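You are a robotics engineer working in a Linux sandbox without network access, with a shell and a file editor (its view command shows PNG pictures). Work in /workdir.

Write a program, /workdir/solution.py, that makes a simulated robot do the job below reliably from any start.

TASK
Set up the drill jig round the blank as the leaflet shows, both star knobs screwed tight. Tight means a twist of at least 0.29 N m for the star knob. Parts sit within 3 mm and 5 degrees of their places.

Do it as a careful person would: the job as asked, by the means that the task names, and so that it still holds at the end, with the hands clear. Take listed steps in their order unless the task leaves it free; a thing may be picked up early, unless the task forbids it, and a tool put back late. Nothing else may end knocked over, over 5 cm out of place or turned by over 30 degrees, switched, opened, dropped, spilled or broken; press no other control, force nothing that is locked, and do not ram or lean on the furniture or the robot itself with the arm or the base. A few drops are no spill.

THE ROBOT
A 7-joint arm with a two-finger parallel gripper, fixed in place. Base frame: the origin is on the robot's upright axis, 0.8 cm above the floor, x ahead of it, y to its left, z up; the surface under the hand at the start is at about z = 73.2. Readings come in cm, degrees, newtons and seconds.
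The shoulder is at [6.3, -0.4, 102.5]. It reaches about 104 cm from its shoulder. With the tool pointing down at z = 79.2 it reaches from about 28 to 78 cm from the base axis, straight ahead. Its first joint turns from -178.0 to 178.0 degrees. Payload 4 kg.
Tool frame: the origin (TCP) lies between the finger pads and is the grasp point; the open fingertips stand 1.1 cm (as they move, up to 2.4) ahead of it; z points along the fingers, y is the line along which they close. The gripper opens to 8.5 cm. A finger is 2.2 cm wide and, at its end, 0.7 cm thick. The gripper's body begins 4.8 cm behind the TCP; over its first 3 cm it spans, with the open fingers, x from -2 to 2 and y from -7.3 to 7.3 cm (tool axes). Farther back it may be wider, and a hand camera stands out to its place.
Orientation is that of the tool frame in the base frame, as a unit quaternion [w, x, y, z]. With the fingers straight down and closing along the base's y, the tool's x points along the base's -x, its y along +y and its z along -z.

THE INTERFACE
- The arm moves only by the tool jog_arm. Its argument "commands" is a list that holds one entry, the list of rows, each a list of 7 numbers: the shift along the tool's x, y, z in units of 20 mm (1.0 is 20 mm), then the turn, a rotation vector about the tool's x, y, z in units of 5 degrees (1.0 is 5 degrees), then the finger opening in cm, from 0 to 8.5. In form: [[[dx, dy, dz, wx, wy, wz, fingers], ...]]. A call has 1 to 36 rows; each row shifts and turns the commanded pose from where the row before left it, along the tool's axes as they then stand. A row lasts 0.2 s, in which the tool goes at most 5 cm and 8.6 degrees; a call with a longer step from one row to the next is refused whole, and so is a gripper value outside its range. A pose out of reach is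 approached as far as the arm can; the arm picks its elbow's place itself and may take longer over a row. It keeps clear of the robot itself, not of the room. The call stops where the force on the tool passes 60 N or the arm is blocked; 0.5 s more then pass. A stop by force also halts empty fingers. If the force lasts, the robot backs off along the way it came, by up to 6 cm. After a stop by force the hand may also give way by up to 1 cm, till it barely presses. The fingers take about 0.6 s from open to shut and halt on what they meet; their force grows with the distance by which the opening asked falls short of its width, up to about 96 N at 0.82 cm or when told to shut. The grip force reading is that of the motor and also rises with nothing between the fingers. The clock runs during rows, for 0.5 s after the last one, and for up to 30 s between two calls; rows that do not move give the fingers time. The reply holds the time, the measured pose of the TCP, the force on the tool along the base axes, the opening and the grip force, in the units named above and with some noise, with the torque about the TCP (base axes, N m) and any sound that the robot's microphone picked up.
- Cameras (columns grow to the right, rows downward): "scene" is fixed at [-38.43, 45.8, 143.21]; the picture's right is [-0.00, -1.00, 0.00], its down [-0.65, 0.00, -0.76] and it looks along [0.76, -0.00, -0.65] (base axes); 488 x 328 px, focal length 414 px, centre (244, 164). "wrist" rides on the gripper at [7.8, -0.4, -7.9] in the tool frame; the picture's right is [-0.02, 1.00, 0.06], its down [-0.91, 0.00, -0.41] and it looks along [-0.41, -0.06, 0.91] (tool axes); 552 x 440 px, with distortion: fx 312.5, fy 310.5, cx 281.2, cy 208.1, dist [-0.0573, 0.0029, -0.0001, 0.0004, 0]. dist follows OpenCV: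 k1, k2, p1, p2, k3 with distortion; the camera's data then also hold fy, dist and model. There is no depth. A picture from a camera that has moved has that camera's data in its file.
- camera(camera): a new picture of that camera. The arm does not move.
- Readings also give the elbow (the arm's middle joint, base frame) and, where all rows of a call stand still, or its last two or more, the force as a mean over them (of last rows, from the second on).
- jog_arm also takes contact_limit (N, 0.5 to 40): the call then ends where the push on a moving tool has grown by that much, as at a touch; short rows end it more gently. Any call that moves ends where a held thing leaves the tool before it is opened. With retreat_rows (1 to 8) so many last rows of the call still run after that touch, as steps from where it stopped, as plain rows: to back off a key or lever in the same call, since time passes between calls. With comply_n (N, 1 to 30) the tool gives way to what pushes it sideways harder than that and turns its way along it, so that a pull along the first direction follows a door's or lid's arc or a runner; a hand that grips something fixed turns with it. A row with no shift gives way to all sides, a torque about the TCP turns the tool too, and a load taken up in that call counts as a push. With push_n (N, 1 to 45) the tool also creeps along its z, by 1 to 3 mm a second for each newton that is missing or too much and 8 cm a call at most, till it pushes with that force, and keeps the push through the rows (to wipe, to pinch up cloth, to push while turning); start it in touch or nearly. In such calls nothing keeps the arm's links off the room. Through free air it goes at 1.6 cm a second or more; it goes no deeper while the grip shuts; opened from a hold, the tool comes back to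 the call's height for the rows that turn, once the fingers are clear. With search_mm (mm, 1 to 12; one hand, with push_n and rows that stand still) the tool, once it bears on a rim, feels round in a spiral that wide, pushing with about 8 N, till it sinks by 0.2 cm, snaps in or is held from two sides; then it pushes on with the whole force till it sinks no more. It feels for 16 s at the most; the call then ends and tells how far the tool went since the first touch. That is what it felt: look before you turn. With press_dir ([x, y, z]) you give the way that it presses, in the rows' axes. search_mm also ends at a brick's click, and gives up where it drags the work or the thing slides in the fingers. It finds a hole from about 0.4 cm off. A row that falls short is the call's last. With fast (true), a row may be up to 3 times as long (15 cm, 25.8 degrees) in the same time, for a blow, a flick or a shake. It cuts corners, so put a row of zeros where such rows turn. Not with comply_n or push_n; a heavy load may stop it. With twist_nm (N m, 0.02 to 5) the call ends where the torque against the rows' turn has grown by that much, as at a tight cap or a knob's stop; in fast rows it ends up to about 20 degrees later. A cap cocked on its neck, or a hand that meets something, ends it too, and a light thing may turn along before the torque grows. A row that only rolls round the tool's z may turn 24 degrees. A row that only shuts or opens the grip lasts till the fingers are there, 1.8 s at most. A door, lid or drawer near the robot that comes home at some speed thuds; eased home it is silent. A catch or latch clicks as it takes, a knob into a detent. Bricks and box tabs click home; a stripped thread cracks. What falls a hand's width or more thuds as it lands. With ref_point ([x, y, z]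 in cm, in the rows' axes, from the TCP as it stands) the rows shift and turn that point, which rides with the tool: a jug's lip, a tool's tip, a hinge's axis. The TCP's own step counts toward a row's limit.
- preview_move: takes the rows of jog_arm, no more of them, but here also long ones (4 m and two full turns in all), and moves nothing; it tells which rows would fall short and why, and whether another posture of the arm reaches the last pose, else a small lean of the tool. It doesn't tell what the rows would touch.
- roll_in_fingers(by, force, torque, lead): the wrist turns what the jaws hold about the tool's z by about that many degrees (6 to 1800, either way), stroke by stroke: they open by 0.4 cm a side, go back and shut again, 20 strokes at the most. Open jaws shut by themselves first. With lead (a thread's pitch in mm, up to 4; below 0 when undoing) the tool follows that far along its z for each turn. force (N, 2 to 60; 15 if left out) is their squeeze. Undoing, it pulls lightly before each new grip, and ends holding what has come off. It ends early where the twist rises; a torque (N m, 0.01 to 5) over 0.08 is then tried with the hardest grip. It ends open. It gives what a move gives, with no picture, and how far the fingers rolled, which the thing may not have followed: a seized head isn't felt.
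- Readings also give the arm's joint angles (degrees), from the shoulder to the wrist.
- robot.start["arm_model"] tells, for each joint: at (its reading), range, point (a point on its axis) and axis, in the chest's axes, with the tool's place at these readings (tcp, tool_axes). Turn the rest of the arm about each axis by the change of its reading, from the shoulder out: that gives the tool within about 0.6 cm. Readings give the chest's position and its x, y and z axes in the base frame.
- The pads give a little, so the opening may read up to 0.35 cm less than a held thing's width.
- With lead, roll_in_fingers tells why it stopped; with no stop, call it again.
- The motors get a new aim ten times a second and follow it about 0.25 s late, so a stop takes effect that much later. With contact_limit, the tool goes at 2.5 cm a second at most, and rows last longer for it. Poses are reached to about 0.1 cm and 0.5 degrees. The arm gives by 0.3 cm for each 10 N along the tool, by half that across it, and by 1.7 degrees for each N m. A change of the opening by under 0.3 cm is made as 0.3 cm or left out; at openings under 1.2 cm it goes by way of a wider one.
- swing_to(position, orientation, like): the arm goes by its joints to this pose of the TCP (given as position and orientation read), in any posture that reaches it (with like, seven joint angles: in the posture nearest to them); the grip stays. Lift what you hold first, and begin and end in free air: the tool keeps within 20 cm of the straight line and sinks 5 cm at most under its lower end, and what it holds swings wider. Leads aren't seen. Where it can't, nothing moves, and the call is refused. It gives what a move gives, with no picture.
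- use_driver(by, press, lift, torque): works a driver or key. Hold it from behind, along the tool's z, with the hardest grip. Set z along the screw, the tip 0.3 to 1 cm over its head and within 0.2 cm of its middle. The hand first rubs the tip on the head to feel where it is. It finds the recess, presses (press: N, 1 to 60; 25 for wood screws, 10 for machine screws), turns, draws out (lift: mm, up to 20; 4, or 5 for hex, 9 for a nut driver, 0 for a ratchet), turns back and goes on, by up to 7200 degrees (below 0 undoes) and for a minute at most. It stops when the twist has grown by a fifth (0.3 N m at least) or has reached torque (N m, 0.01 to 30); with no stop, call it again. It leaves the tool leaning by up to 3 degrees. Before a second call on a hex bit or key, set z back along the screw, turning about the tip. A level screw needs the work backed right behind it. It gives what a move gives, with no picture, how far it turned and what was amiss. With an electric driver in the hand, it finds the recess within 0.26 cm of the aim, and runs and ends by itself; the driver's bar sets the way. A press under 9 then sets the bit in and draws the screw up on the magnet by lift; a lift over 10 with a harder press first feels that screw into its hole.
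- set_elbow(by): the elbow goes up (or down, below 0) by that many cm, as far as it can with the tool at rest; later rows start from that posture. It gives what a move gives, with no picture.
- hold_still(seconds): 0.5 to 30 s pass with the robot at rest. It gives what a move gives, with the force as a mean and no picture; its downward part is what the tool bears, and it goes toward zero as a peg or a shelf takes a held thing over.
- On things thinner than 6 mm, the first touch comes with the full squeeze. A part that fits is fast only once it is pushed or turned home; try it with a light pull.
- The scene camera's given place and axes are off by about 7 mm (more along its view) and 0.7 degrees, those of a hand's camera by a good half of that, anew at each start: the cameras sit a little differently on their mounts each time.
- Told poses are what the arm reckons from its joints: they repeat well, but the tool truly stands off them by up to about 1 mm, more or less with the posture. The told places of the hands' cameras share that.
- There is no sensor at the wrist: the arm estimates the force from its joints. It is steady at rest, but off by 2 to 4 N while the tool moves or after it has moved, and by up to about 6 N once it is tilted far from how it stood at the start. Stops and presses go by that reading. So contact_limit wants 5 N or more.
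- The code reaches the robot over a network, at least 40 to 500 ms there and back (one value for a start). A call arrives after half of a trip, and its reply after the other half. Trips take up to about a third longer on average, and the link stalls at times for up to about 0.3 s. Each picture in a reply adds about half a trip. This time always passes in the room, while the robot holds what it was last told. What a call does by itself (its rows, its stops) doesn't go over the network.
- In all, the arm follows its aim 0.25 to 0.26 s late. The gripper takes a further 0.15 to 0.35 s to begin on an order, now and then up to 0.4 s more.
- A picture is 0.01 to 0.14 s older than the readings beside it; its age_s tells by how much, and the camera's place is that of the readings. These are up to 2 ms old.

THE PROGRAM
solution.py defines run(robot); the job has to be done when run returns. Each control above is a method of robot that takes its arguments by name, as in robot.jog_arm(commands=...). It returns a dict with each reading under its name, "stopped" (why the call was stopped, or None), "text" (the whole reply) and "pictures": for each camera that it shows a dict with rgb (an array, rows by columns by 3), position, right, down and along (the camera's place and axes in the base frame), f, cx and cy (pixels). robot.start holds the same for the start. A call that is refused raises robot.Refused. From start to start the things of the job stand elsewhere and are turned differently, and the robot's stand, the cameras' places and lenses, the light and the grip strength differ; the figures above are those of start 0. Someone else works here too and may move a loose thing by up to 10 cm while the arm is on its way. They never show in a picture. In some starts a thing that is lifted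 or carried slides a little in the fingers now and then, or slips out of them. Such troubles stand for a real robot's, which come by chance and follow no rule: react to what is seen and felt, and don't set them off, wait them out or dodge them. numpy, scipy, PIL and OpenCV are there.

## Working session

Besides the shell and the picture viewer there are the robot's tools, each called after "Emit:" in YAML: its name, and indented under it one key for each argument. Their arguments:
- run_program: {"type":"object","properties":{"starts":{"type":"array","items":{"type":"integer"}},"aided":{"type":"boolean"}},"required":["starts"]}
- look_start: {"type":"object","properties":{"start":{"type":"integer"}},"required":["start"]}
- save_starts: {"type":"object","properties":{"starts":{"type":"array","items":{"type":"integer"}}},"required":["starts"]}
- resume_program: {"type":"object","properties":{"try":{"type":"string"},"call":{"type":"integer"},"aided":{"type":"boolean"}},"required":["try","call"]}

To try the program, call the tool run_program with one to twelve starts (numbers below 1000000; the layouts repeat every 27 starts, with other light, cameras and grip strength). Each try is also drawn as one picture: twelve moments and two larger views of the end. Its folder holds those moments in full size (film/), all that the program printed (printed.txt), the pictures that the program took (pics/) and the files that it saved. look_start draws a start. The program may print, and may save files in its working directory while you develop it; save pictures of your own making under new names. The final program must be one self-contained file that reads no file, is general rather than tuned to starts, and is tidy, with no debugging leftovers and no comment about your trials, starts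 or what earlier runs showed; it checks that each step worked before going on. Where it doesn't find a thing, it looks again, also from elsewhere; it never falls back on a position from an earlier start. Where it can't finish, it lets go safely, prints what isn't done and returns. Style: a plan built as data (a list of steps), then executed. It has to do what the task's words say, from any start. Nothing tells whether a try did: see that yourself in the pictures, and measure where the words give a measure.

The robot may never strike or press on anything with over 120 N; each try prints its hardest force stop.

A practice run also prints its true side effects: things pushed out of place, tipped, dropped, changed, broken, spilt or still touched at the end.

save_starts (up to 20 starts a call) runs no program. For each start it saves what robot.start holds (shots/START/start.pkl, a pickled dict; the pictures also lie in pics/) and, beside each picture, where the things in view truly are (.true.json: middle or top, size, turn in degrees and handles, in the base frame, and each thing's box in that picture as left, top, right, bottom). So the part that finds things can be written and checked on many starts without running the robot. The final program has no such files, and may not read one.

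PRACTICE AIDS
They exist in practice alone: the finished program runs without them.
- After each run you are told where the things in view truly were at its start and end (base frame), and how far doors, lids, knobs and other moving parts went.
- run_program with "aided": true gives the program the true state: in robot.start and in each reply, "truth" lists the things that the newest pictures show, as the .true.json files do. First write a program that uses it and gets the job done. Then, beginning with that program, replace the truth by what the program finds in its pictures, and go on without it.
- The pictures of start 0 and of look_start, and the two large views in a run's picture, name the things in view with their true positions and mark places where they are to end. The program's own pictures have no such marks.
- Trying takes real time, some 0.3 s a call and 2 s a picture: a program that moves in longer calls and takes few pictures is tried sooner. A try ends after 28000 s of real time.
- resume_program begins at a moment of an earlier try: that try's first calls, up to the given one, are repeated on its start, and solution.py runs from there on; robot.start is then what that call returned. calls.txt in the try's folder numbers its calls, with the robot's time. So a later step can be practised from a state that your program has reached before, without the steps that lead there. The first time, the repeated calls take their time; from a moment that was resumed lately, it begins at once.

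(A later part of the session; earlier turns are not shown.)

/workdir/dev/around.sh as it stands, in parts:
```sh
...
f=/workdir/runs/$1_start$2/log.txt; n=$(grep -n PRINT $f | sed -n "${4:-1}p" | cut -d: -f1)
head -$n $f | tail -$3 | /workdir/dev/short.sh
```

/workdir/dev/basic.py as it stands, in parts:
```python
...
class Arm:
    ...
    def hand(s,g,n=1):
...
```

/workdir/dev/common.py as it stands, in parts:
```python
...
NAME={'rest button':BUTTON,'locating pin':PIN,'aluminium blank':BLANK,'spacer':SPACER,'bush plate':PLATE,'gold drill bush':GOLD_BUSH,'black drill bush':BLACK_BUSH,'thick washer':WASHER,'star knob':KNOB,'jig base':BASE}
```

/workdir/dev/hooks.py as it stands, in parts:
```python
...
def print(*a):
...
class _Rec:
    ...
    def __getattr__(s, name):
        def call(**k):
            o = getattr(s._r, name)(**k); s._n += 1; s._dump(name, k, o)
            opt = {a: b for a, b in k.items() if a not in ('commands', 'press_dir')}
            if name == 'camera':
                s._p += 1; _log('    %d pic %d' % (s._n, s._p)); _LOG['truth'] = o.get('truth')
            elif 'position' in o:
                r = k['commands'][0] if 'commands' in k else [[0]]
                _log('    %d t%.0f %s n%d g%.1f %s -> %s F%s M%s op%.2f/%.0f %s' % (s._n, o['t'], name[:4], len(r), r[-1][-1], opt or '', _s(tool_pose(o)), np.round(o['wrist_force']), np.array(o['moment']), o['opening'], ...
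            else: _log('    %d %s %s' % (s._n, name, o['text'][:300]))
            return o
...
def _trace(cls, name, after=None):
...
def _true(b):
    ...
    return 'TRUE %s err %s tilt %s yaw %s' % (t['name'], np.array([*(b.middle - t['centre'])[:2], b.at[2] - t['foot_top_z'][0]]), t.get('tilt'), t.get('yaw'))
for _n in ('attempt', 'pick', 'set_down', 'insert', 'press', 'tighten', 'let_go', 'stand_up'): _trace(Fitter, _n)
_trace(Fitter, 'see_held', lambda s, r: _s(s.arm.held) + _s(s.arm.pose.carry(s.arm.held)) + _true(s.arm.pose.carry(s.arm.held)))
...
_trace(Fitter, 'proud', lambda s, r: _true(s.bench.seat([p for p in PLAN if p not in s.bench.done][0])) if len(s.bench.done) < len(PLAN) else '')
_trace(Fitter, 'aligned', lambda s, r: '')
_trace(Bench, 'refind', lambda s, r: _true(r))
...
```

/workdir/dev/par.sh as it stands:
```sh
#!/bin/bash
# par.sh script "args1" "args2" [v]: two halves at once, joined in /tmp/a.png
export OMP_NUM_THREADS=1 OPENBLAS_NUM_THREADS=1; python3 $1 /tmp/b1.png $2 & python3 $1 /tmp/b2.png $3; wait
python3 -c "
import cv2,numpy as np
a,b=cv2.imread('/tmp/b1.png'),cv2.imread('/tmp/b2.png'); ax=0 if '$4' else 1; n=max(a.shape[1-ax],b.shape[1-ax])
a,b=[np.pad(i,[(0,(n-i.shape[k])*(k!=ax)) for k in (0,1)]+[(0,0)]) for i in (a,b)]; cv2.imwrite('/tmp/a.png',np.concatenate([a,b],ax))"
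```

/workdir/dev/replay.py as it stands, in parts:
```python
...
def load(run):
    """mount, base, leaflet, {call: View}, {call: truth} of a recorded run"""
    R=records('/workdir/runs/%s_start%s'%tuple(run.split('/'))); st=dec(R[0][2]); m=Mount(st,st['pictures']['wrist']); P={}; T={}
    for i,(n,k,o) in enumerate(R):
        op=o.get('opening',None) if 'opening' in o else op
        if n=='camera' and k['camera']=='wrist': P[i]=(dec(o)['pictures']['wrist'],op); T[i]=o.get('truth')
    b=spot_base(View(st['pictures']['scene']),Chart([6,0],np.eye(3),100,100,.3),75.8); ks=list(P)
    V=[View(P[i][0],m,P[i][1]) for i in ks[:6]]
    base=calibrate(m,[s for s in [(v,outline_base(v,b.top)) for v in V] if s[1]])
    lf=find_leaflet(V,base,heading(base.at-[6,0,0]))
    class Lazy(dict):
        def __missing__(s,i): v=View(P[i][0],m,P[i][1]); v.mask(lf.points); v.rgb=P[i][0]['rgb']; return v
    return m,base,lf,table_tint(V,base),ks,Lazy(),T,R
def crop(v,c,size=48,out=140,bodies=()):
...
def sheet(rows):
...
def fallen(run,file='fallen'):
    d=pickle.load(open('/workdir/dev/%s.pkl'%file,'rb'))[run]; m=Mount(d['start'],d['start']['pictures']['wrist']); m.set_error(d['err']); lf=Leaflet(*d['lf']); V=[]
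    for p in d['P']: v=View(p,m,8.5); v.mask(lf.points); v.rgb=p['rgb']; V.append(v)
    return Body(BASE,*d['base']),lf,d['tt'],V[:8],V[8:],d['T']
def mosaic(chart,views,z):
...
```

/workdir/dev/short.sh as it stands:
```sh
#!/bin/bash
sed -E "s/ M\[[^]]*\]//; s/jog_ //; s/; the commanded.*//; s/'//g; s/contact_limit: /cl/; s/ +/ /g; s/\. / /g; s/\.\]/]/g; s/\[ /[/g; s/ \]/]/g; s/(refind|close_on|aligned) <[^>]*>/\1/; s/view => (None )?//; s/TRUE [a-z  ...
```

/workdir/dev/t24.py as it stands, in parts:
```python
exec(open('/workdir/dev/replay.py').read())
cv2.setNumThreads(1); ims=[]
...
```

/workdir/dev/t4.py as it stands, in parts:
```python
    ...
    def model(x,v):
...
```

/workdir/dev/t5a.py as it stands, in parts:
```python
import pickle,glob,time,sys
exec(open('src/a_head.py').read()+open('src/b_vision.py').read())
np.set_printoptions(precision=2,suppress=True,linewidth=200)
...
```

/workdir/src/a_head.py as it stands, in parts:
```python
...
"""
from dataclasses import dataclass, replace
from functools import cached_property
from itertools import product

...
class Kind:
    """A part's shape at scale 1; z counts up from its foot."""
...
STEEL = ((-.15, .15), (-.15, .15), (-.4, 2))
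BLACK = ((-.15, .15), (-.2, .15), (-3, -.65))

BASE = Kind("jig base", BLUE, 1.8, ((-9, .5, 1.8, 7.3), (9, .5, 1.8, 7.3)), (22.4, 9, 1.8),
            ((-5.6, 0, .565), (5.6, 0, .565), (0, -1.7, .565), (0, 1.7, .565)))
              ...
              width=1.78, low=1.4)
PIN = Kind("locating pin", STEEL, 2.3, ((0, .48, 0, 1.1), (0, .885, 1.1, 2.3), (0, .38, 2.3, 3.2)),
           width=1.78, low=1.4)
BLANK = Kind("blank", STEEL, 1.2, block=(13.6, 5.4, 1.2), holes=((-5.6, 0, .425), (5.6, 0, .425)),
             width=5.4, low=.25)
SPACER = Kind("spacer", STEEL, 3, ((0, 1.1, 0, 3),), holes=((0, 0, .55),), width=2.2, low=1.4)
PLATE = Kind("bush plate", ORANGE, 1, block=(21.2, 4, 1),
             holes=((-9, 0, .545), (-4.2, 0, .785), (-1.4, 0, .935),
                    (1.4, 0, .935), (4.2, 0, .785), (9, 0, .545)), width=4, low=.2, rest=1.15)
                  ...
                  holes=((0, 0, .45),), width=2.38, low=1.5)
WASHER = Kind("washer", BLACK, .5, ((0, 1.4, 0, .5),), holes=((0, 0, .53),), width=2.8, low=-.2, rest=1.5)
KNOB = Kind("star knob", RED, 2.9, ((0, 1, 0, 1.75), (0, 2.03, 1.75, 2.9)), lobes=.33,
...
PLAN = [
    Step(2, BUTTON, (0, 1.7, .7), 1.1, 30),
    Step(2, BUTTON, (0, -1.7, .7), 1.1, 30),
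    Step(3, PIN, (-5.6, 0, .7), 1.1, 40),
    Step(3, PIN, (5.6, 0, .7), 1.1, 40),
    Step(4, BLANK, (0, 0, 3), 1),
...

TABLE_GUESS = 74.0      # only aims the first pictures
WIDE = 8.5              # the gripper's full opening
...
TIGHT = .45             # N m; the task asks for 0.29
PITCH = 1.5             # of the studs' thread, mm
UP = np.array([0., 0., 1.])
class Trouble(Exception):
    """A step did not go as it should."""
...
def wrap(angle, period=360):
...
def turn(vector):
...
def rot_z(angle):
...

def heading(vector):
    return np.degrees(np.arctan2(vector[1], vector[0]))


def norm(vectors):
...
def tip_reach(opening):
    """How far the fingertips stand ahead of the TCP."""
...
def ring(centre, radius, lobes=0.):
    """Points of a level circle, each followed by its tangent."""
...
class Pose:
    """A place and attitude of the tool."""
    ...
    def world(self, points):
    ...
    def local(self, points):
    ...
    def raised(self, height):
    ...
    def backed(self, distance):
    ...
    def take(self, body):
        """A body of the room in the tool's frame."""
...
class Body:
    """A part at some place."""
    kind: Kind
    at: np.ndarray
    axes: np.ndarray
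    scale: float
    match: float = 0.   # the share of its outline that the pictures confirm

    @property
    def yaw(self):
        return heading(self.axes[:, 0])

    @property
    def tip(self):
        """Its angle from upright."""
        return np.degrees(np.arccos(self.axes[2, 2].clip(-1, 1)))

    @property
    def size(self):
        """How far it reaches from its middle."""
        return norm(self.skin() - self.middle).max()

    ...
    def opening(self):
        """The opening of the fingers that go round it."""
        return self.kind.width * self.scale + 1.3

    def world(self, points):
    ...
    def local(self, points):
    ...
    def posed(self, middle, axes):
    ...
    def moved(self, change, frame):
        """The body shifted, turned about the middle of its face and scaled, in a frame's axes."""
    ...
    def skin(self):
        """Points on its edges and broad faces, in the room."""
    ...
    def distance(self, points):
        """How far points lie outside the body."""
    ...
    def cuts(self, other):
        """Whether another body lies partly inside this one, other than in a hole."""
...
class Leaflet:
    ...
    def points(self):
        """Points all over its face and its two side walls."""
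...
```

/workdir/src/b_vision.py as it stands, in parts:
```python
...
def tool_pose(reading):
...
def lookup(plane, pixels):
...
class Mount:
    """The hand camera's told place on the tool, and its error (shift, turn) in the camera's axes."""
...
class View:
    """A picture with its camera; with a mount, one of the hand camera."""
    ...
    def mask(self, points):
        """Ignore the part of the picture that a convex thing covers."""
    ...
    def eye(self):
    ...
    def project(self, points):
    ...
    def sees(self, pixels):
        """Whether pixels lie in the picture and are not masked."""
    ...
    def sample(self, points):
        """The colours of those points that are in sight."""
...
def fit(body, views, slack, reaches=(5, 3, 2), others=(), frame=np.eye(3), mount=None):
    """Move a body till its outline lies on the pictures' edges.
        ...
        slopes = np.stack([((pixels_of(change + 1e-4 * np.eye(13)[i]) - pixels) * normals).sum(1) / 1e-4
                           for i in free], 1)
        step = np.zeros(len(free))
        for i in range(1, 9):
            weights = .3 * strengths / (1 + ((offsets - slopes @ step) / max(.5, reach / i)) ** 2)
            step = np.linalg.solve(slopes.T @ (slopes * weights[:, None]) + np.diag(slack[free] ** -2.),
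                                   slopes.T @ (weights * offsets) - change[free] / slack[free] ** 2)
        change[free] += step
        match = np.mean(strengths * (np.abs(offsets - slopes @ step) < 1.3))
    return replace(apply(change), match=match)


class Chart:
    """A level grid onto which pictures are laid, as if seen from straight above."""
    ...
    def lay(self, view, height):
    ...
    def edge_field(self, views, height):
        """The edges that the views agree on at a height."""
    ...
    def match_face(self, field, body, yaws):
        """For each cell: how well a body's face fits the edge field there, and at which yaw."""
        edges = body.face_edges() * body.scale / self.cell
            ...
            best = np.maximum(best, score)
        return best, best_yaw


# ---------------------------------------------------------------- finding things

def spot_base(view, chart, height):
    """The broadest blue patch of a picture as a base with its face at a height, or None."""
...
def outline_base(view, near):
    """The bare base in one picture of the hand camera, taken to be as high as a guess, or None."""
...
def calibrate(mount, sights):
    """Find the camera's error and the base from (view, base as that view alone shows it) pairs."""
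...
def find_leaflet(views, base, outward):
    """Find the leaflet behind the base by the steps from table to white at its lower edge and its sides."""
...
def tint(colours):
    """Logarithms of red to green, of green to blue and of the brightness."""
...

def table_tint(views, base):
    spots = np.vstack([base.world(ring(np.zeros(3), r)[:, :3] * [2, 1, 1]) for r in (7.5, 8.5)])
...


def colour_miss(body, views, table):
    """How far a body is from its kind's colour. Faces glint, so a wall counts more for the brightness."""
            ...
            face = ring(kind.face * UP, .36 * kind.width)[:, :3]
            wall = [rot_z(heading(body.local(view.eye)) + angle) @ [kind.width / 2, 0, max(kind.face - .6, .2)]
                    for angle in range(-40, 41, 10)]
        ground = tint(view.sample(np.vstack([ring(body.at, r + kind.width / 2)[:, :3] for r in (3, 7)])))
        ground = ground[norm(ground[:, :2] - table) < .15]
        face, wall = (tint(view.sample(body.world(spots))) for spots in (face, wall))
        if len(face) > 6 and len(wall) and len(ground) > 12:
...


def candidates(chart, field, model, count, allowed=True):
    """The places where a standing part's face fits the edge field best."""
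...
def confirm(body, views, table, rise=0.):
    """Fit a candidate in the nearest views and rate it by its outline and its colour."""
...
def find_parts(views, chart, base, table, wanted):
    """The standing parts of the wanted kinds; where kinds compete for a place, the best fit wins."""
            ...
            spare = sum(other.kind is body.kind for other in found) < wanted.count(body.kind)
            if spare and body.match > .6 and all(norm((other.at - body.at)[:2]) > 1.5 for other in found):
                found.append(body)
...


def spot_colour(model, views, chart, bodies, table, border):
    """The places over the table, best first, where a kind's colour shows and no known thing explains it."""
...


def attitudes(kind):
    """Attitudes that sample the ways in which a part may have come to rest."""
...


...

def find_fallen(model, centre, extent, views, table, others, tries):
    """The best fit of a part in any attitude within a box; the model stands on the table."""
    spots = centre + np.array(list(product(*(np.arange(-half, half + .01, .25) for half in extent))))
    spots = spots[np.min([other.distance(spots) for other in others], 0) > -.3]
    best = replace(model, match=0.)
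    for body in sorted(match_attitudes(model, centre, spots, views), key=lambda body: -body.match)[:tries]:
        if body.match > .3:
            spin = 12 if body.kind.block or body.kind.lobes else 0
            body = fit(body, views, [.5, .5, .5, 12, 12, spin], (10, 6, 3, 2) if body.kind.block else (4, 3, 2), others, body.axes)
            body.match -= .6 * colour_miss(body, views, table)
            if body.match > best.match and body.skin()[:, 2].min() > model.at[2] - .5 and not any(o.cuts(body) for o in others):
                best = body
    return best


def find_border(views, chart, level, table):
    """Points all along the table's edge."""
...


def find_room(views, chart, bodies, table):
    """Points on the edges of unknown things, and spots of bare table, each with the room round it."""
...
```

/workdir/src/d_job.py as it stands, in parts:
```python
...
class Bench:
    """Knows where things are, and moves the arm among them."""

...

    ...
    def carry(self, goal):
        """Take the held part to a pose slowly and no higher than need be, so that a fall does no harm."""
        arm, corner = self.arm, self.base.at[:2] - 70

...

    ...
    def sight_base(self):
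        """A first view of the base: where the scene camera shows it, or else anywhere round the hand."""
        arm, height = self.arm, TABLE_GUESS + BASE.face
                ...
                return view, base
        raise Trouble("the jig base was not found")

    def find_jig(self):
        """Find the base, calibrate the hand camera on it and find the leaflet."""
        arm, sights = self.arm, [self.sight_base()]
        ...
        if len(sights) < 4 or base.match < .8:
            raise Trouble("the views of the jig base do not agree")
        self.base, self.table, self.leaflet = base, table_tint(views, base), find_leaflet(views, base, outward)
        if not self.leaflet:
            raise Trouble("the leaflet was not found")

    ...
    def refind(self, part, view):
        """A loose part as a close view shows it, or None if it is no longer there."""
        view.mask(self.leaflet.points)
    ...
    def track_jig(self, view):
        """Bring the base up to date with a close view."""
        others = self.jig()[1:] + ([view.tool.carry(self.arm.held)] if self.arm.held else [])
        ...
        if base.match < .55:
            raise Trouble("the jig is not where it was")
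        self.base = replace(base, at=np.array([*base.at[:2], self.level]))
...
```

View /tmp/a.png

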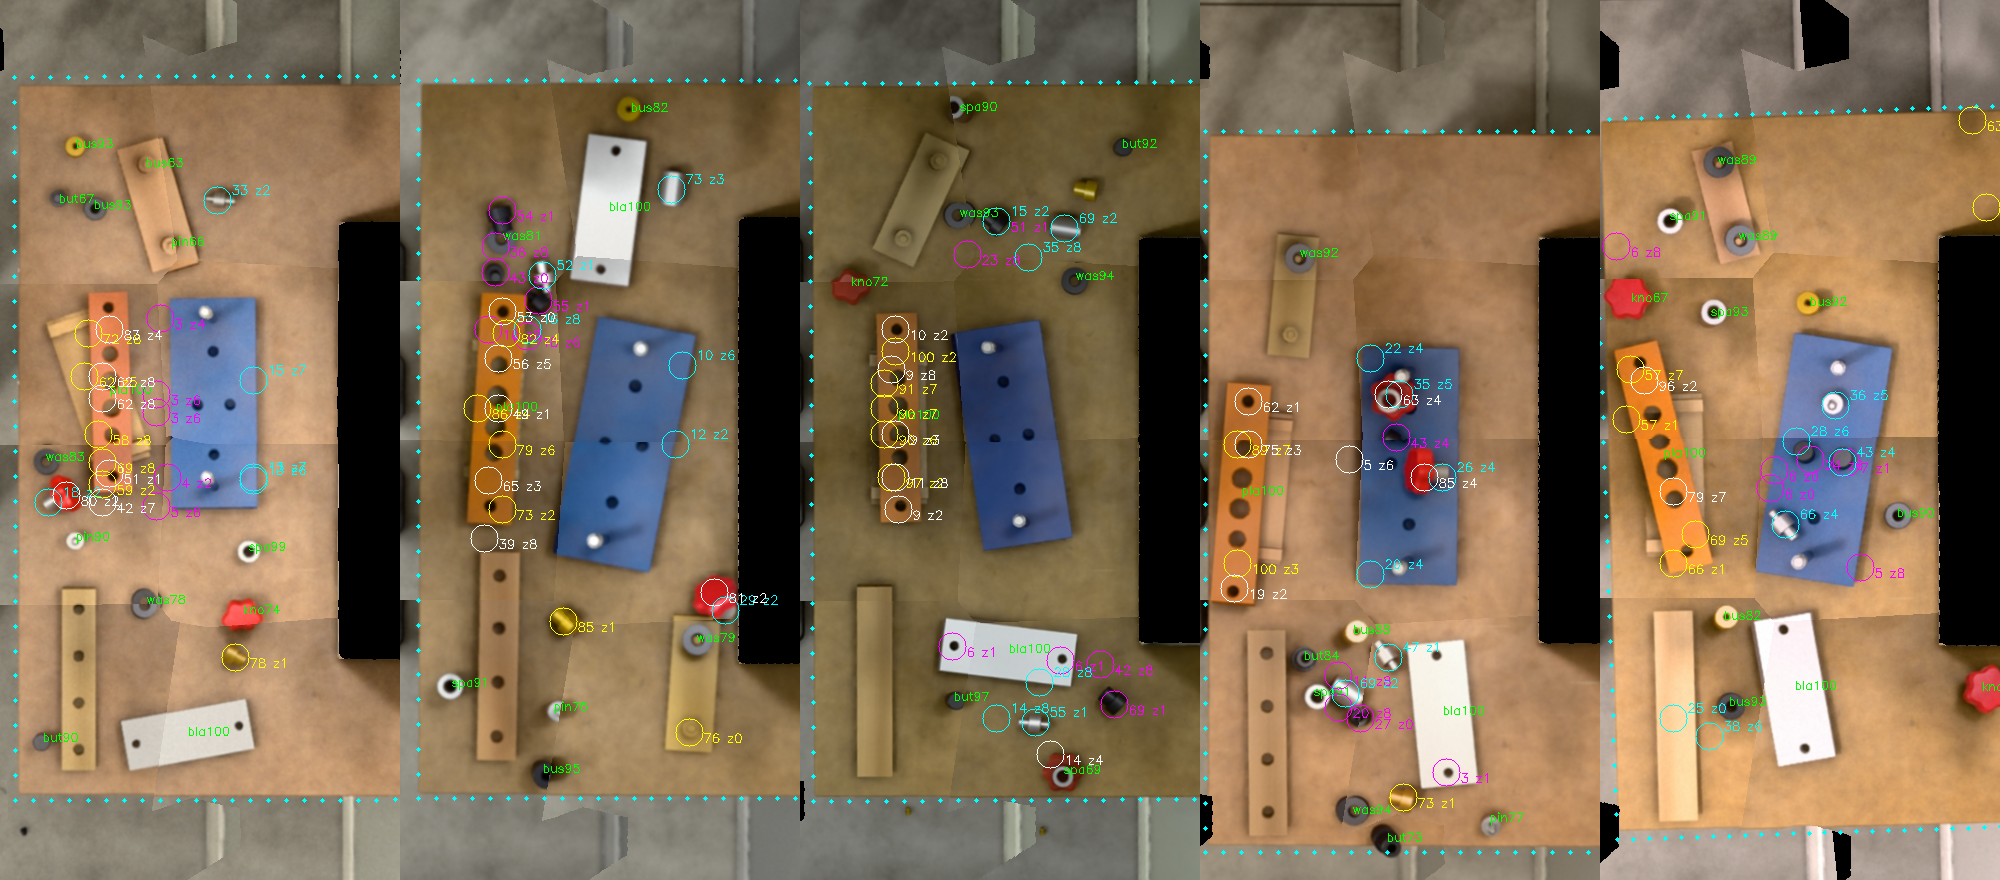

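```bash
cd /workdir && python3 - <<'E'
p='src/b_vision.py'; s=open(p).read()
old=s[s.index("def spot_colour("):s.index('def attitudes(')]
new='''def strange_pixels(view, bodies, border):
    """The pixels over the table that show neither the table nor a known thing."""
    def cover(points):
        hull = cv2.convexHull(view.project(points).round().astype(np.int32))
        return cv2.fillConvexPoly(0 * view.clear, hull, 1) & view.clear > 0

    def like_most(region, shade):
        usual = np.median(colours[region], 0) if region.any() else np.ones(3)
        return region & (colours @ usual > .992 * lengths * norm(usual)) & (lengths > shade * norm(usual))

    colours, table = view.image + 8, cover(border)
    lengths = norm(colours)
    strange = table & ~like_most(table, 0)
    for body in bodies:
        if body.kind.block:
            strange &= ~like_most(cover(body.skin()), .5 if body.kind is BLANK else 0)
        for x, r, foot, top in body.kind.drums:
            strange &= ~cover(body.world(np.vstack([ring((x, 0, z), r + .4)[:, :3] for z in (foot, top + .3)])))
    return strange


def spot_colour(model, views, chart, bodies, border):
    """The places, best first, where a kind's colour shows on an unknown thing."""
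    spots = np.array([chart.points[::3, ::3] + (model.at[2] + height) * UP for height in np.arange(.5, 8.1, .75)])
    total = count = 0
    for view in views:
        tints = tint(view.image)
        tints[..., 2] -= np.median(tints[..., 2][view.clear > 0])
        alike = strange_pixels(view, bodies, border) & (norm(tints - tints.clip(*np.transpose(model.kind.tints))) < .06)
        share = cv2.GaussianBlur(np.float32(alike), (0, 0), .4 * model.size * view.focal[0] / (view.eye - model.at)[2])
        pixels = view.project(spots)
        total, count = total + view.sees(pixels) * lookup(share, pixels), count + view.sees(pixels)
    score = total / np.maximum(count, 2) * (1 - .03 * (spots[..., 2] - model.at[2]))
    peaks = (score == ndimage.maximum_filter(score, (23, 9, 9))) & (score > .03)
    return list(spots[peaks][np.argsort(-score[peaks])])


'''
s=s.replace(old,new)
s=s.replace('''def find_fallen(model, centre, extent, views, table, others, tries):
    """The best fit of a part in any attitude within a box; the model stands on the table."""
    spots = centre + np.array(list(product(*(np.arange(-half, half + .01, .25) for half in extent))))
    spots = spots[np.min([other.distance(spots) for other in others], 0) > -.3]
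''','''def find_fallen(model, centre, views, table, others, tries):
    """The best fit of a part in any attitude round a place; the model stands on the table."""
    spots = centre + (np.indices((21, 21, 21)).reshape(3, -1).T / 10 - 1) * (np.array([1.2, 1.2, 2.2]) + model.size / 3)
    views = sorted(views, key=lambda view: (not view.sees(view.project(centre)), norm(view.eye - centre)))[:3]
    others = [other for other in others if other.distance(centre) < model.size + 6]
''')
open(p,'w').write(s)
E
cat > dev/t25.py <<'E'
exec(open('/workdir/dev/replay.py').read())
cv2.setNumThreads(1); rows=[]
for run in sys.argv[2:]:
    base,lf,tt,V,C,T=fallen(run)
    chart=Chart(lf.at-10*lf.axes[:,0],lf.axes,30,46,.12); others=[base]+find_parts(V,chart,base,tt,[BLANK,PLATE])
    for t in T:
        c=np.array(t['centre']); kind=NAME[t['name']]
        vs=[v for v in C if norm(v.project(c)-v.centre)<14 and norm(v.eye-c)<25]
        if len(vs)<3 or kind.block: continue
        t0=time.time(); b=find_fallen(replace(base,kind=kind),c+[.5,-.4,.8],vs,tt,others,12)
        print(run,kind.name,t['tilt'],'-> %.0f m%.2f c%.2f'%(b.tip,b.match,colour_miss(b,vs,tt)),b.middle-c,'low %.2f'%(b.skin()[:,2].min()-base.at[2]),'%.0fs'%(time.time()-t0))
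        rows.append([crop(v,c,70,120,[b]) for v in vs[:3]])
sheet([list(r) for r in zip(*rows)]); os.rename('/tmp/a.png',sys.argv[1])
E
dev/par.sh dev/t25.py 011/0 011/1 v
```

```text
011/0 locating pin 90 -> 0 m0.00 c0.38 [-15.82  12.91   0.17] low 0.00 1s
011/0 locating pin 0 -> 1 m0.93 c0.00 [ 0.03 -0.01 -0.53] low -0.01 1s
011/0 rest button 180 -> 175 m0.88 c0.00 [-0.06 -0.03  0.09] low 0.06 1s
011/0 gold bush 0 -> 1 m0.88 c0.05 [-0.04 -0.02 -0.05] low -0.04 1s
011/0 spacer 0 -> 1 m0.92 c0.00 [ 0.04  0.03 -0.07] low 0.02 1s
011/1 locating pin 90 -> 0 m0.00 c0.58 [-6.11 17.52  0.18] low 0.00 1s
011/1 rest button 69 -> 71 m0.53 c0.31 [ 0.04 -0.01  0.03] low 0.07 1s
011/1 black bush 98 -> 0 m0.00 c1.00 [-7.11 24.72 -0.22] low 0.00 1s
011/1 black bush 0 -> 2 m0.89 c0.00 [0.06 0.03 0.11] low 0.20 1s
011/1 gold bush 75 -> 74 m0.74 c0.00 [ 0.06  0.06 -0.12] low -0.07 1s
011/1 spacer 0 -> 1 m0.86 c0.00 [-0.01  0.01  0.03] low 0.06 1s
011/1 spacer 90 -> 89 m0.79 c0.00 [ 0.   -0.03 -0.03] low 0.01 1s
011/1 washer 0 -> 2 m0.76 c0.00 [0.01 0.09 0.13] low 0.17 1s
011/1 star knob 62 -> 58 m0.77 c0.00 [0.01 0.12 0.07] low 0.10 2s
```

View /tmp/a.png

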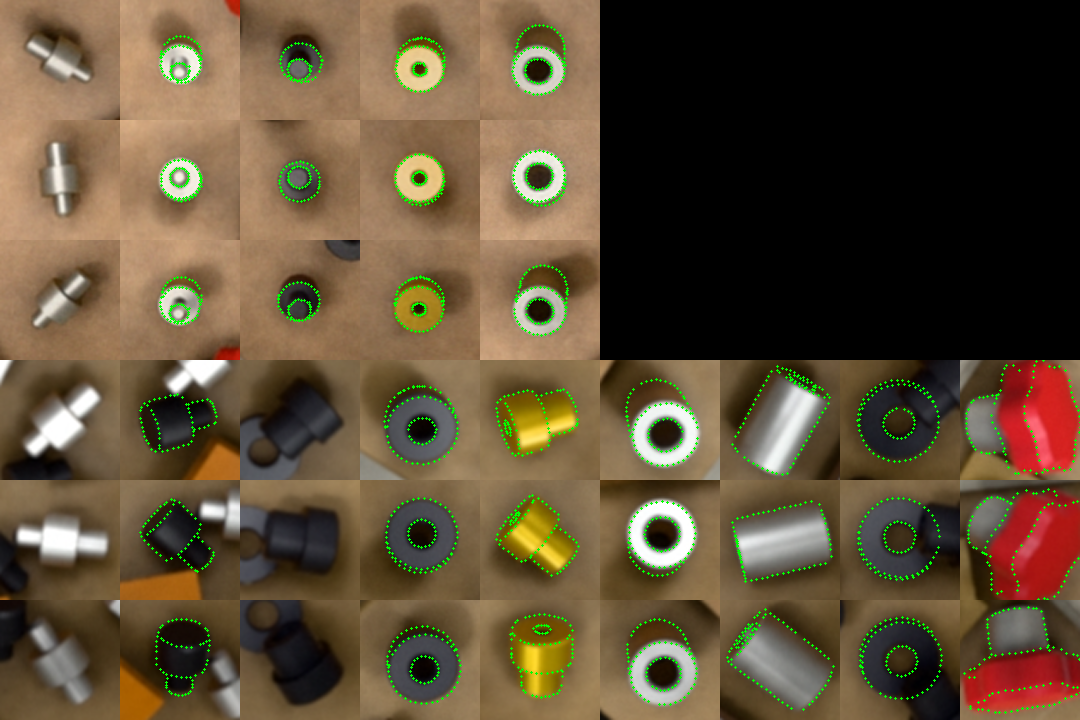

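```bash
cd /workdir && python3 - <<'E'
p='src/b_vision.py'; s=open(p).read()
old=s[s.index("        if body.match > .3:\n            spin"):s.index("    return best\n\n\ndef find_border")]
new='''        spin = 12 if body.kind.block or body.kind.lobes else 0
        body = fit(body, views, [.5, .5, .5, 12, 12, spin], (10, 6, 3, 2) if body.kind.block else (5, 3, 2), others, body.axes)
        body.match -= .6 * colour_miss(body, views, table)
        if body.match > best.match and body.skin()[:, 2].min() > model.at[2] - .5 and not any(o.cuts(body) for o in others):
            best = body
'''
s=s.replace(old,new)
s=s.replace('''                    for angle in range(-40, 41, 10)]
''','''                    for angle in range(-40, 41, 10)]
            if (view.eye - body.top) @ body.axes[:, 2] < .5 * norm(view.eye - body.top):
                face = wall
''')
s=s.replace("match = np.mean(strengths * (np.abs(offsets - slopes @ step) < 1.3))","match = np.mean(strengths * np.clip(1.35 - .65 * np.abs(offsets - slopes @ step), 0, 1))")
open(p,'w').write(s)
E
dev/par.sh dev/t25.py 011/0 011/1 v
cat > dev/t26.py <<'E'
exec(open('/workdir/dev/replay.py').read())
rows=[]
for run in ('011/0','011/1','010/2','010/8'):
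    base,lf,tt,V,C,T=fallen(run)
    for t in T:
        c=np.array(t['centre']); kind=NAME[t['name']]
        if kind is not PIN or t['tilt']<50: continue
        vs=[v for v in C if norm(v.project(c)-v.centre)<14 and norm(v.eye-c)<25] or sorted(V,key=lambda v:norm(v.eye-c))[:3]
        b=find_fallen(replace(base,kind=kind),c,vs,tt,[base],12)
        o=fit(replace(b,at=b.world([0,0,3.4]),axes=b.axes*[1,-1,-1]),vs,[.5,.5,.5,12,12],(3,2),(),b.axes); b2=fit(b,vs,[.5,.5,.5,12,12],(3,2),(),b.axes)
        print(run,round(b2.match,2),round(o.match,2)); rows.append([crop(v,c,64,300,[b2] if i else []) for v in vs[:2] for i in (0,1)])
sheet(rows)
E
python3 dev/t26.py
```

```text
011/0 locating pin 90 -> 93 m0.75 c0.00 [ 0.28  0.37 -0.04] low -0.01 1s
011/0 locating pin 0 -> 1 m0.89 c0.00 [ 0.02 -0.02 -0.53] low -0.00 1s
011/0 rest button 180 -> 175 m0.50 c0.55 [-0.06 -0.02  0.11] low 0.07 1s
011/0 gold bush 0 -> 1 m0.86 c0.05 [-0.04 -0.01 -0.06] low -0.05 1s
011/0 spacer 0 -> 1 m0.90 c0.00 [ 0.04  0.03 -0.07] low 0.02 1s
011/1 locating pin 90 -> 90 m0.59 c0.00 [ 0.29 -0.46 -0.09] low 0.01 1s
011/1 rest button 69 -> 71 m0.69 c0.00 [ 0.04 -0.01  0.03] low 0.07 1s
011/1 black bush 98 -> 97 m0.63 c0.00 [-0.02  0.06  0.04] low 0.07 1s
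011/1 black bush 0 -> 2 m0.85 c0.00 [0.06 0.03 0.1 ] low 0.20 1s
011/1 gold bush 75 -> 74 m0.71 c0.00 [ 0.05  0.04 -0.13] low -0.06 1s
011/1 spacer 0 -> 1 m0.82 c0.00 [-0.01  0.    0.04] low 0.06 1s
011/1 spacer 90 -> 89 m0.79 c0.00 [ 0.   -0.03 -0.02] low 0.01 1s
011/1 washer 0 -> 3 m0.73 c0.00 [-0.    0.09  0.11] low 0.13 1s
011/1 star knob 62 -> 58 m0.76 c0.00 [0.01 0.12 0.08] low 0.10 2s
011/0 0.76 0.68
011/1 0.58 0.57
010/2 0.71 0.65
010/8 0.79 0.76
```

View /tmp/a.png

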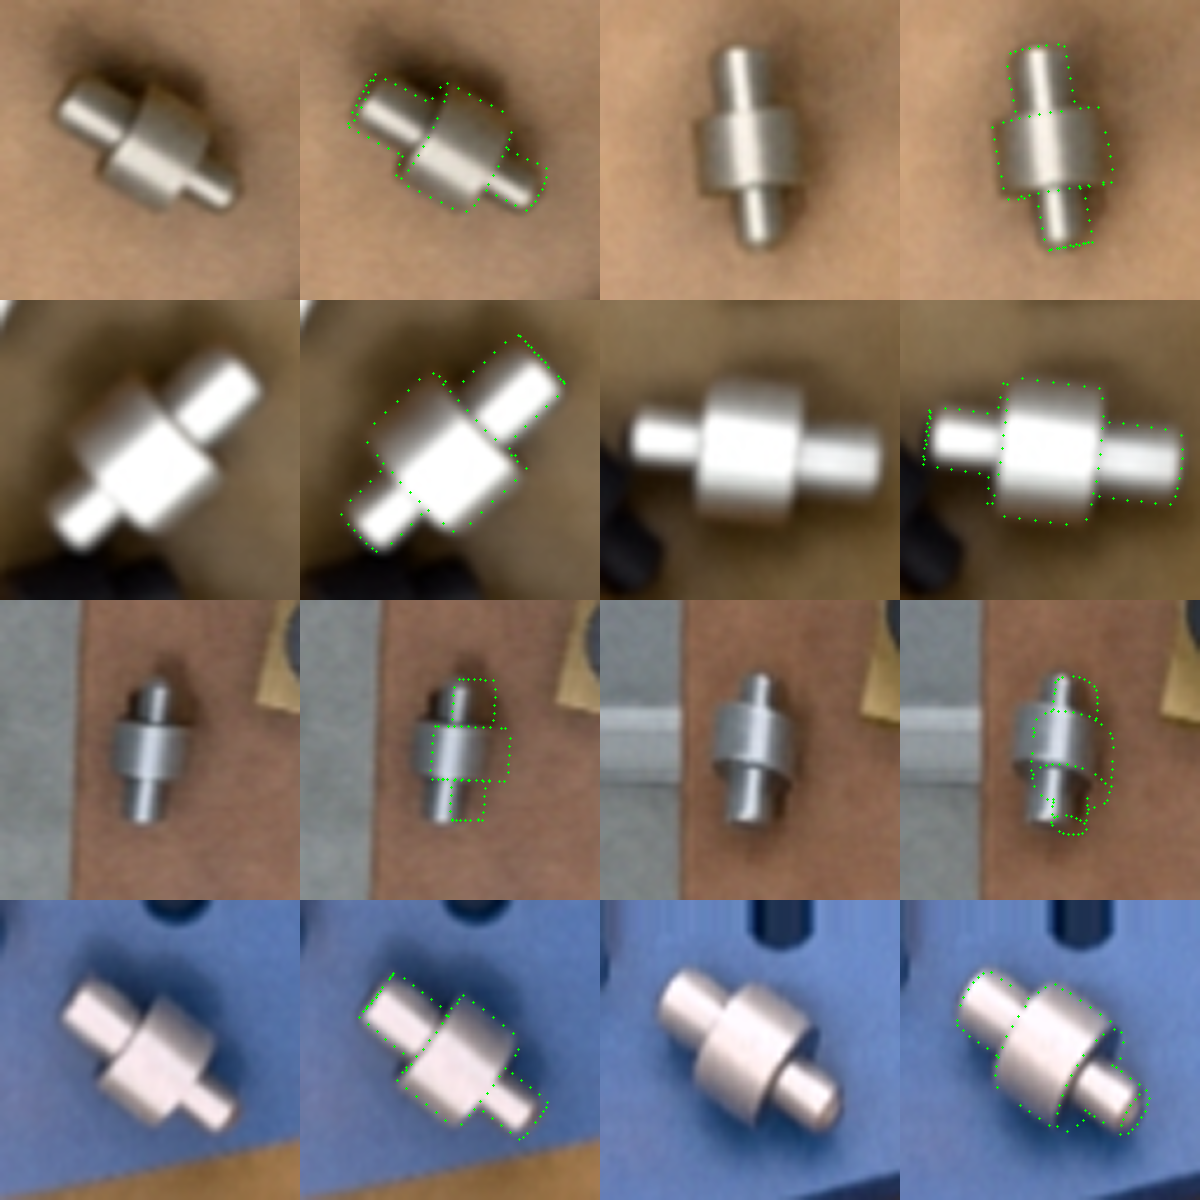

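```bash
cd /workdir && python3 - <<'E'
p='src/b_vision.py'; s=open(p).read()
s=s.replace("if (view.eye - body.top) @ body.axes[:, 2] < .5 * norm","if abs((view.eye - body.top) @ body.axes[:, 2]) < .6 * norm")
s=s.replace("[kind.width / 2, 0, max(kind.face - .6, .2)]","[.45 * kind.width, 0, max(kind.face - .6, .2)]")
s=s.replace('''def find_fallen(''','''def stem_excess(pin, views):
    """By how much more steel shows at a lying pin's stem than at its tip, which is thinner."""
    excess = 0
    for view in views:
        across = np.outer(np.linspace(-.9, .9, 37), rot_z(heading(pin.local(view.eye)))[:, 1])
        for sign in (-1, 1):
            strips = np.array([across + (1.7 - sign * along) * UP for along in np.linspace(1, 1.5, 6)])
            white = view.colours(view.project(pin.world(strips))).min(-1)
            excess += sign * (white - np.percentile(white, 35)).clip(0).mean()
    return excess


def find_fallen(''')
open(p,'w').write(s)
p='src/a_head.py'; s=open(p).read()
s=s.replace("(0, .38, 2.3, 3.2)","(0, .38, 2.3, 3.25)").replace('WASHER = Kind("washer", BLACK','WASHER = Kind("washer", DARK').replace("BLACK = ((","DARK = ((-.15, .15), (-.2, .15), (-3, .1))\nBLACK = ((")
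open(p,'w').write(s)
E
cat > dev/t26.py <<'E'
exec(open('/workdir/dev/replay.py').read())
rows=[]
for run in ('011/0','011/1','010/2','010/8'):
    base,lf,tt,V,C,T=fallen(run)
    for t in T:
        c=np.array(t['centre']); kind=NAME[t['name']]
        if kind is not PIN or t['tilt']<50: continue
        vs=[v for v in C if norm(v.project(c)-v.centre)<14 and norm(v.eye-c)<25] or sorted(V,key=lambda v:norm(v.eye-c))[:3]
        b=find_fallen(replace(base,kind=kind),c,vs,tt,[base],12)
        print(run,b.axes[:,2],[(round(float(stem_excess(b,[v])),1),round(float((v.eye-c)@b.axes[:,2]/norm(v.eye-c)),1)) for v in V+C if v.sees(v.project(b.skin())).all()])
E
python3 dev/t26.py
```

```text
011/0 [-0.51 -0.86 -0.05] [(4.5, 0.3), (8.0, 0.4), (5.9, -0.2), (6.0, -0.2), (8.8, 0.0), (6.0, -0.3), (-4.0, 0.5), (9.5, 0.4), (-3.2, 0.4)]
011/1 [-0.54  0.84 -0.01] [(17.9, 0.5), (12.8, 0.2), (2.3, -0.3), (14.3, 0.3), (-3.4, -0.4), (-1.1, -0.2), (8.7, 0.1), (-5.1, -0.2), (12.7, -0.3), (15.2, 0.0), (-16.2, -0.4), (8.1, -0.3), (9.6, -0.0), (-7.7, -0.0), (5.8, 0.1), (15.7, 0.4), (-6.9, -0.1), (14.1, 0.0), (1.6, 0.3)]
010/2 [-0.6  -0.79  0.14] [(3.1, 0.0), (4.9, -0.0), (9.3, 0.5), (2.0, 0.4)]
010/8 [ 0.03 -1.    0.09] [(15.8, -0.0), (22.5, 0.4), (-8.1, 0.7)]
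```

```bash
cd /workdir && cp -r src /tmp/src_old && python3 - <<'E'
p='src/b_vision.py'; s=open(p).read()
old=s[s.index("def stem_excess("):s.index("def find_fallen(")]
new='''def stem_excess(pin, views):
    """By how much more steel shows at a lying pin's stem than at its tip, which is thinner."""
    excess = 0
    for view in views:
        sight = pin.local(view.eye)
        across = np.outer(np.linspace(-.9, .9, 37), rot_z(heading(sight))[:, 1])
        for sign in (-1, 1):
            strips = np.array([across + (1.7 - sign * along) * UP for along in np.linspace(1.05, 1.5, 6)])
            white = view.colours(view.project(pin.world(strips))).min(-1)
            excess += sign * (white - np.percentile(white, 35)).clip(0).mean() * max(0, .5 - abs(sight[2]) / norm(sight))
    return excess


'''
s=s.replace(old,new)
s=s.replace('''        body.match -= .6 * colour_miss(body, views, table)
''','''        body.match -= .6 * colour_miss(body, views, table)
        if body.kind is PIN:
            body.match += np.clip(stem_excess(body, views) / 100, -.06, .06)
''')
s=s[:s.index("def find_border(")]+'''def find_clutter(views, chart, bodies, table):
    """Points on the clear edges of unknown things, and points over all that may belong to such things."""
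    def edge_points(height, strength, known, top):
        cells = (np.hypot(*chart.edge_field(views, table.at[2] + height)) > strength) & (table.margin(chart.points) > 1.2)
        points = chart.points[::2, ::2][cells[::2, ::2]]
        apart = np.min([body.distance(points + body.middle[2] * UP) for body in known], 0) > 1.3
        return points[apart] + (table.at[2] + top) * UP

    edges = np.vstack([edge_points(height, .6, bodies, height) for height in (1.2, 2.4, 3.6)])
    return edges, edge_points(.8, .33, [body for body in bodies if body.at[2] < table.at[2] + .7 or body.tip], 3.7)


'''
old=s[s.index("def table_tint("):s.index("def colour_miss(")]
new='''class Table:
    """The table's colour, taken round the base, and the rectangle that this colour fills."""

    def __init__(self, views, chart, base):
        spots = np.vstack([base.world(ring(np.zeros(3), r)[:, :3] * [2, 1, 1]) for r in (7.5, 8.5)])
        self.tint = np.median(tint(np.vstack([view.sample(spots) for view in views])), 0)[:2]
        votes = sum(seen * np.sign(.15 - norm(tint(image)[..., :2] - self.tint))
                    for image, seen in (chart.lay(view, base.at[2]) for view in views))
        labels, _ = ndimage.label(ndimage.binary_opening(votes > 0, iterations=3))
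        cells = np.argwhere((labels > 0) & (np.bincount(labels.ravel())[labels] > 100 / chart.cell ** 2))
        centre, sides, angle = cv2.minAreaRect(np.float32(cells[:, ::-1]))
        self.at, self.axes = chart.place(*centre, base.at[2]), chart.axes @ rot_z(angle)
        self.half = np.array(sides) * chart.cell / 2

    def margin(self, points):
        """How far inside its edge points lie."""
        return (self.half - np.abs((points - self.at) @ self.axes[:, :2])).min(-1)

    def border(self):
        corners = self.at + np.array([[-1, -1], [1, -1], [1, 1], [-1, 1]]) * self.half @ self.axes[:, :2].T
        return np.vstack([np.linspace(corners[i - 1], corners[i], 30) for i in range(4)])


'''
s=s.replace(old,new).replace("ground[:, :2] - table)","ground[:, :2] - table.tint)")
s=s.replace("def strange_pixels(view, bodies, border)","def strange_pixels(view, bodies, table)").replace('''    colours, table = view.image + 8, cover(border)
    lengths = norm(colours)
    strange = table & ~like_most(table, 0)
''','''    colours, strange = view.image + 8, cover(table.border())
    lengths = norm(colours)
    strange &= ~like_most(strange, 0)
''').replace("chart, bodies, border)","chart, bodies, table)").replace("strange_pixels(view, bodies, border)","strange_pixels(view, bodies, table)")
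s=s.replace("body.match > .6 and all(","body.match > .5 and all(")
open(p,'w').write(s)
E
cat > src/c_arm.py <<'E'
# ---------------------------------------------------------------- the arm

CAMERA, CAMERA_SIZE = np.array([8.3, 0, -9]), 3.3   # a ball round it, in the tool's frame
WRIST = ((3.9, -7.5), (4.8, -13))                   # the radius behind a z of the tool


def hand_axes(azimuth, tilt=0., lean=0.):
    """Fingers down, the camera toward the azimuth; tilt swings the fingers that way, lean across it."""
    return Rotation.from_euler("ZYX", [azimuth, -tilt, lean + 180], degrees=True).as_matrix()


def hand_angles(axes):
    azimuth, pitch, roll = Rotation.from_matrix(axes).as_euler("ZYX", degrees=True)
    return np.array([azimuth, -pitch, wrap(roll - 180)])


def hand_boxes(opening):
    """The gripper as boxes in the tool's frame: half their size in x and y, and their front in z."""
    pad, tip = opening / 2, tip_reach(opening)
    return ((1.1, pad + .75, tip), (1.1, pad + 1.4, tip - .8), (1.1, pad + 2.2, tip - 2.2),
            (2, pad + 3.2, tip - 3.6), (2, pad / 2 + 5.2, -3.6), (2, pad / 4.5 + 6.4, -5))


@cache
def hand_skin(opening):
    """Points on the hand, in the tool's frame."""
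    points = [[i * x, j * y, z] for x, y, z in hand_boxes(opening) for i in (-1, 0, 1) for j in (-1, 1)]
    rings = [ring(z * UP, radius) for radius, z in WRIST]
    rings += [ring(CAMERA + CAMERA_SIZE * np.sin(a) * UP, CAMERA_SIZE * np.cos(a)) for a in (0, .7, 1.3)]
    return np.vstack([points, np.vstack(rings)[::7, :3]])


def hand_gaps(pose, points, opening, width=None):
    """How far points are from the hand, with its fingers anywhere between an opening and a width."""
    p = pose.local(points)
    x, y, z = np.abs(p[:, 0]), np.abs(p[:, 1]), p[:, 2]
    between = np.minimum((width or opening) / 2 - y, z + 5)
    gaps = [np.max([x - half, y - far, z - front, -8.8 - z, between], 0) for half, far, front in hand_boxes(opening)]
    gaps += [np.maximum(np.hypot(x, y) - radius, z - front) for radius, front in WRIST]
    return np.min(gaps + [norm(p - CAMERA) - CAMERA_SIZE], 0)


class Arm:
    """Moves the tool and keeps what it holds, in the tool's frame."""

    def __init__(self, robot):
        self.robot, self.held, self.fingers = robot, None, WIDE
        self.note(robot.start)
        self.mount = Mount(robot.start, robot.start["pictures"]["wrist"])
        model = robot.start["arm_model"]
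        joints = np.array(model["point"])
        self.shoulder = np.array([*joints[0, :2], joints[1, 2]]) + robot.start["chest position"]
        self.upper, self.fore, self.hand = norm(np.diff([*joints[1::2], model["tcp"]], axis=0))

    def note(self, reading):
        self.pose, self.opening, self.joints = tool_pose(reading), reading["opening"], reading["joint angles"]
        if self.held and (self.opening < self.held.width - .7 or "left the tool" in reading["text"]):
            name, self.held = self.held.kind.name, None
            raise Trouble(f"the {name} left the fingers")
        return reading

    def bearing(self, point):
        return heading(point - self.shoulder)

    def overreach(self, pose):
        return norm(pose.backed(self.hand).at - self.shoulder) - (self.upper + self.fore - .8)

    def twist(self, pose):
        """How far the camera is turned from pointing away from the robot."""
        return wrap(heading(pose.axes[:, 0]) - self.bearing(pose.at))

    def bends(self, pose):
        """The angles of shoulder, elbow and wrist in a pose, with the elbow up."""
        wrist = pose.backed(self.hand).at - self.shoulder
        upper, fore, span = self.upper, self.fore, norm(wrist)
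        shoulder = arccos(wrist[2] / span) - arccos((upper ** 2 + span ** 2 - fore ** 2) / (2 * upper * span))
        elbow = arccos((span ** 2 - upper ** 2 - fore ** 2) / (2 * upper * fore))
        forearm = rot_z(heading(wrist)) @ turn([0, shoulder + elbow, 0])[:, 2]
        return shoulder, elbow, arccos(forearm @ pose.axes[:, 2])

    def reaches(self, pose, rise=0.):
        if max(self.overreach(pose), self.overreach(pose.raised(rise))) > 0 or abs(self.twist(pose)) > 125:
            return False
        shoulder, elbow, wrist = self.bends(pose)
        return shoulder > 10 and elbow < 138 and wrist < 110

    def within_reach(self, pose):
        """The pose, drawn toward the robot as far as need be."""
        while self.overreach(pose) > 0:
            pose = Pose(pose.at - .2 * rot_z(self.bearing(pose.at))[:, 0], pose.axes)
        return pose

    def path(self, goals, stride):
        """Poses a row apart that lead through the goals, turning the way that the last joint allows."""
        def numbers(pose):
            azimuth = self.bearing(pose.at) + middle + wrap(self.twist(pose) - middle)
            return np.array([*pose.at, azimuth, *hand_angles(pose.axes)[1:]])

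        middle, poses = np.clip(wrap(self.twist(self.pose) - self.joints[6]), -40, 40), [self.pose]
        for goal in goals:
            a, b = numbers(poses[-1]), numbers(goal)
            count = int(max(norm((b - a)[:3]) / stride, np.abs(b - a)[3:].sum() / 8.2)) + 1
            poses += [Pose(x[:3], hand_axes(*x[3:])) for x in np.linspace(a, b, count + 1)[1:]]
        return poses

    def jog(self, rows, **options):
        rows = [[*map(float, row), float(self.fingers)] for row in rows]
        return self.note(self.robot.jog_arm(commands=[rows], **options))

    def move(self, *goals, stride=4., **options):
        """Go through poses; tell whether the tool got there without a touch that was allowed for."""
        poses = self.path(goals, stride)
        rows = [[*a.local(b.at) / 2, *Rotation.from_matrix(a.axes.T @ b.axes).as_rotvec(degrees=True) / 5]
                for a, b in zip(poses, poses[1:])]
        for first in range(0, len(rows), 36):
            stopped = self.jog(rows[first:first + 36], **options)["stopped"]
            if stopped and not options:
                raise Trouble(f"the arm {stopped}")
            if stopped:
                return False
        if not options and norm(self.pose.at - goals[-1].at) > .7:
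            raise Trouble("the arm fell short of its goal")
        return True

    def lower(self, height, force, stride=.14):
        """Go straight down to a height, or till the push has grown to a force."""
        return self.move(self.pose.raised(height - self.pose.at[2]), stride=stride, contact_limit=force)

    def rise(self, distance, stride=1.5):
        self.move(self.within_reach(self.pose.raised(distance)), stride=stride)

    def push(self, force, rows, **options):
        """Press straight down during rows."""
        return self.jog(rows, push_n=force, press_dir=(-UP @ self.pose.axes).tolist(), **options)

    def right_elbow(self):
        """Bring the elbow back up if it has wandered sideways."""
        if abs(self.joints[2]) > 30:
            with suppress(self.robot.Refused):
                self.note(self.robot.set_elbow(by=30))

    def grip(self, opening):
        self.fingers = min(opening, WIDE)
        self.jog(np.zeros((1, 6)))

    def release(self):
        self.held = None
        self.grip(self.opening + 1.1)

    def look(self):
        return View(self.robot.camera(camera="wrist")["pictures"]["wrist"], self.mount, self.opening)

    def viewpoint(self, target, distance, azimuth, tilt):
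        """The pose whose camera has a point in the middle of its picture."""
        axes = hand_axes(azimuth, tilt)
        return Pose(target - axes @ (distance * self.mount.axes[:, 2] + self.mount.at), axes)


E
cat > src/d_bench.py <<'E'
# ---------------------------------------------------------------- the bench

class Bench:
    """Knows where things are, and moves the arm among them."""

    def __init__(self, arm):
        self.arm = arm
        self.base = self.leaflet = self.table = None
        self.loose, self.done = [], []
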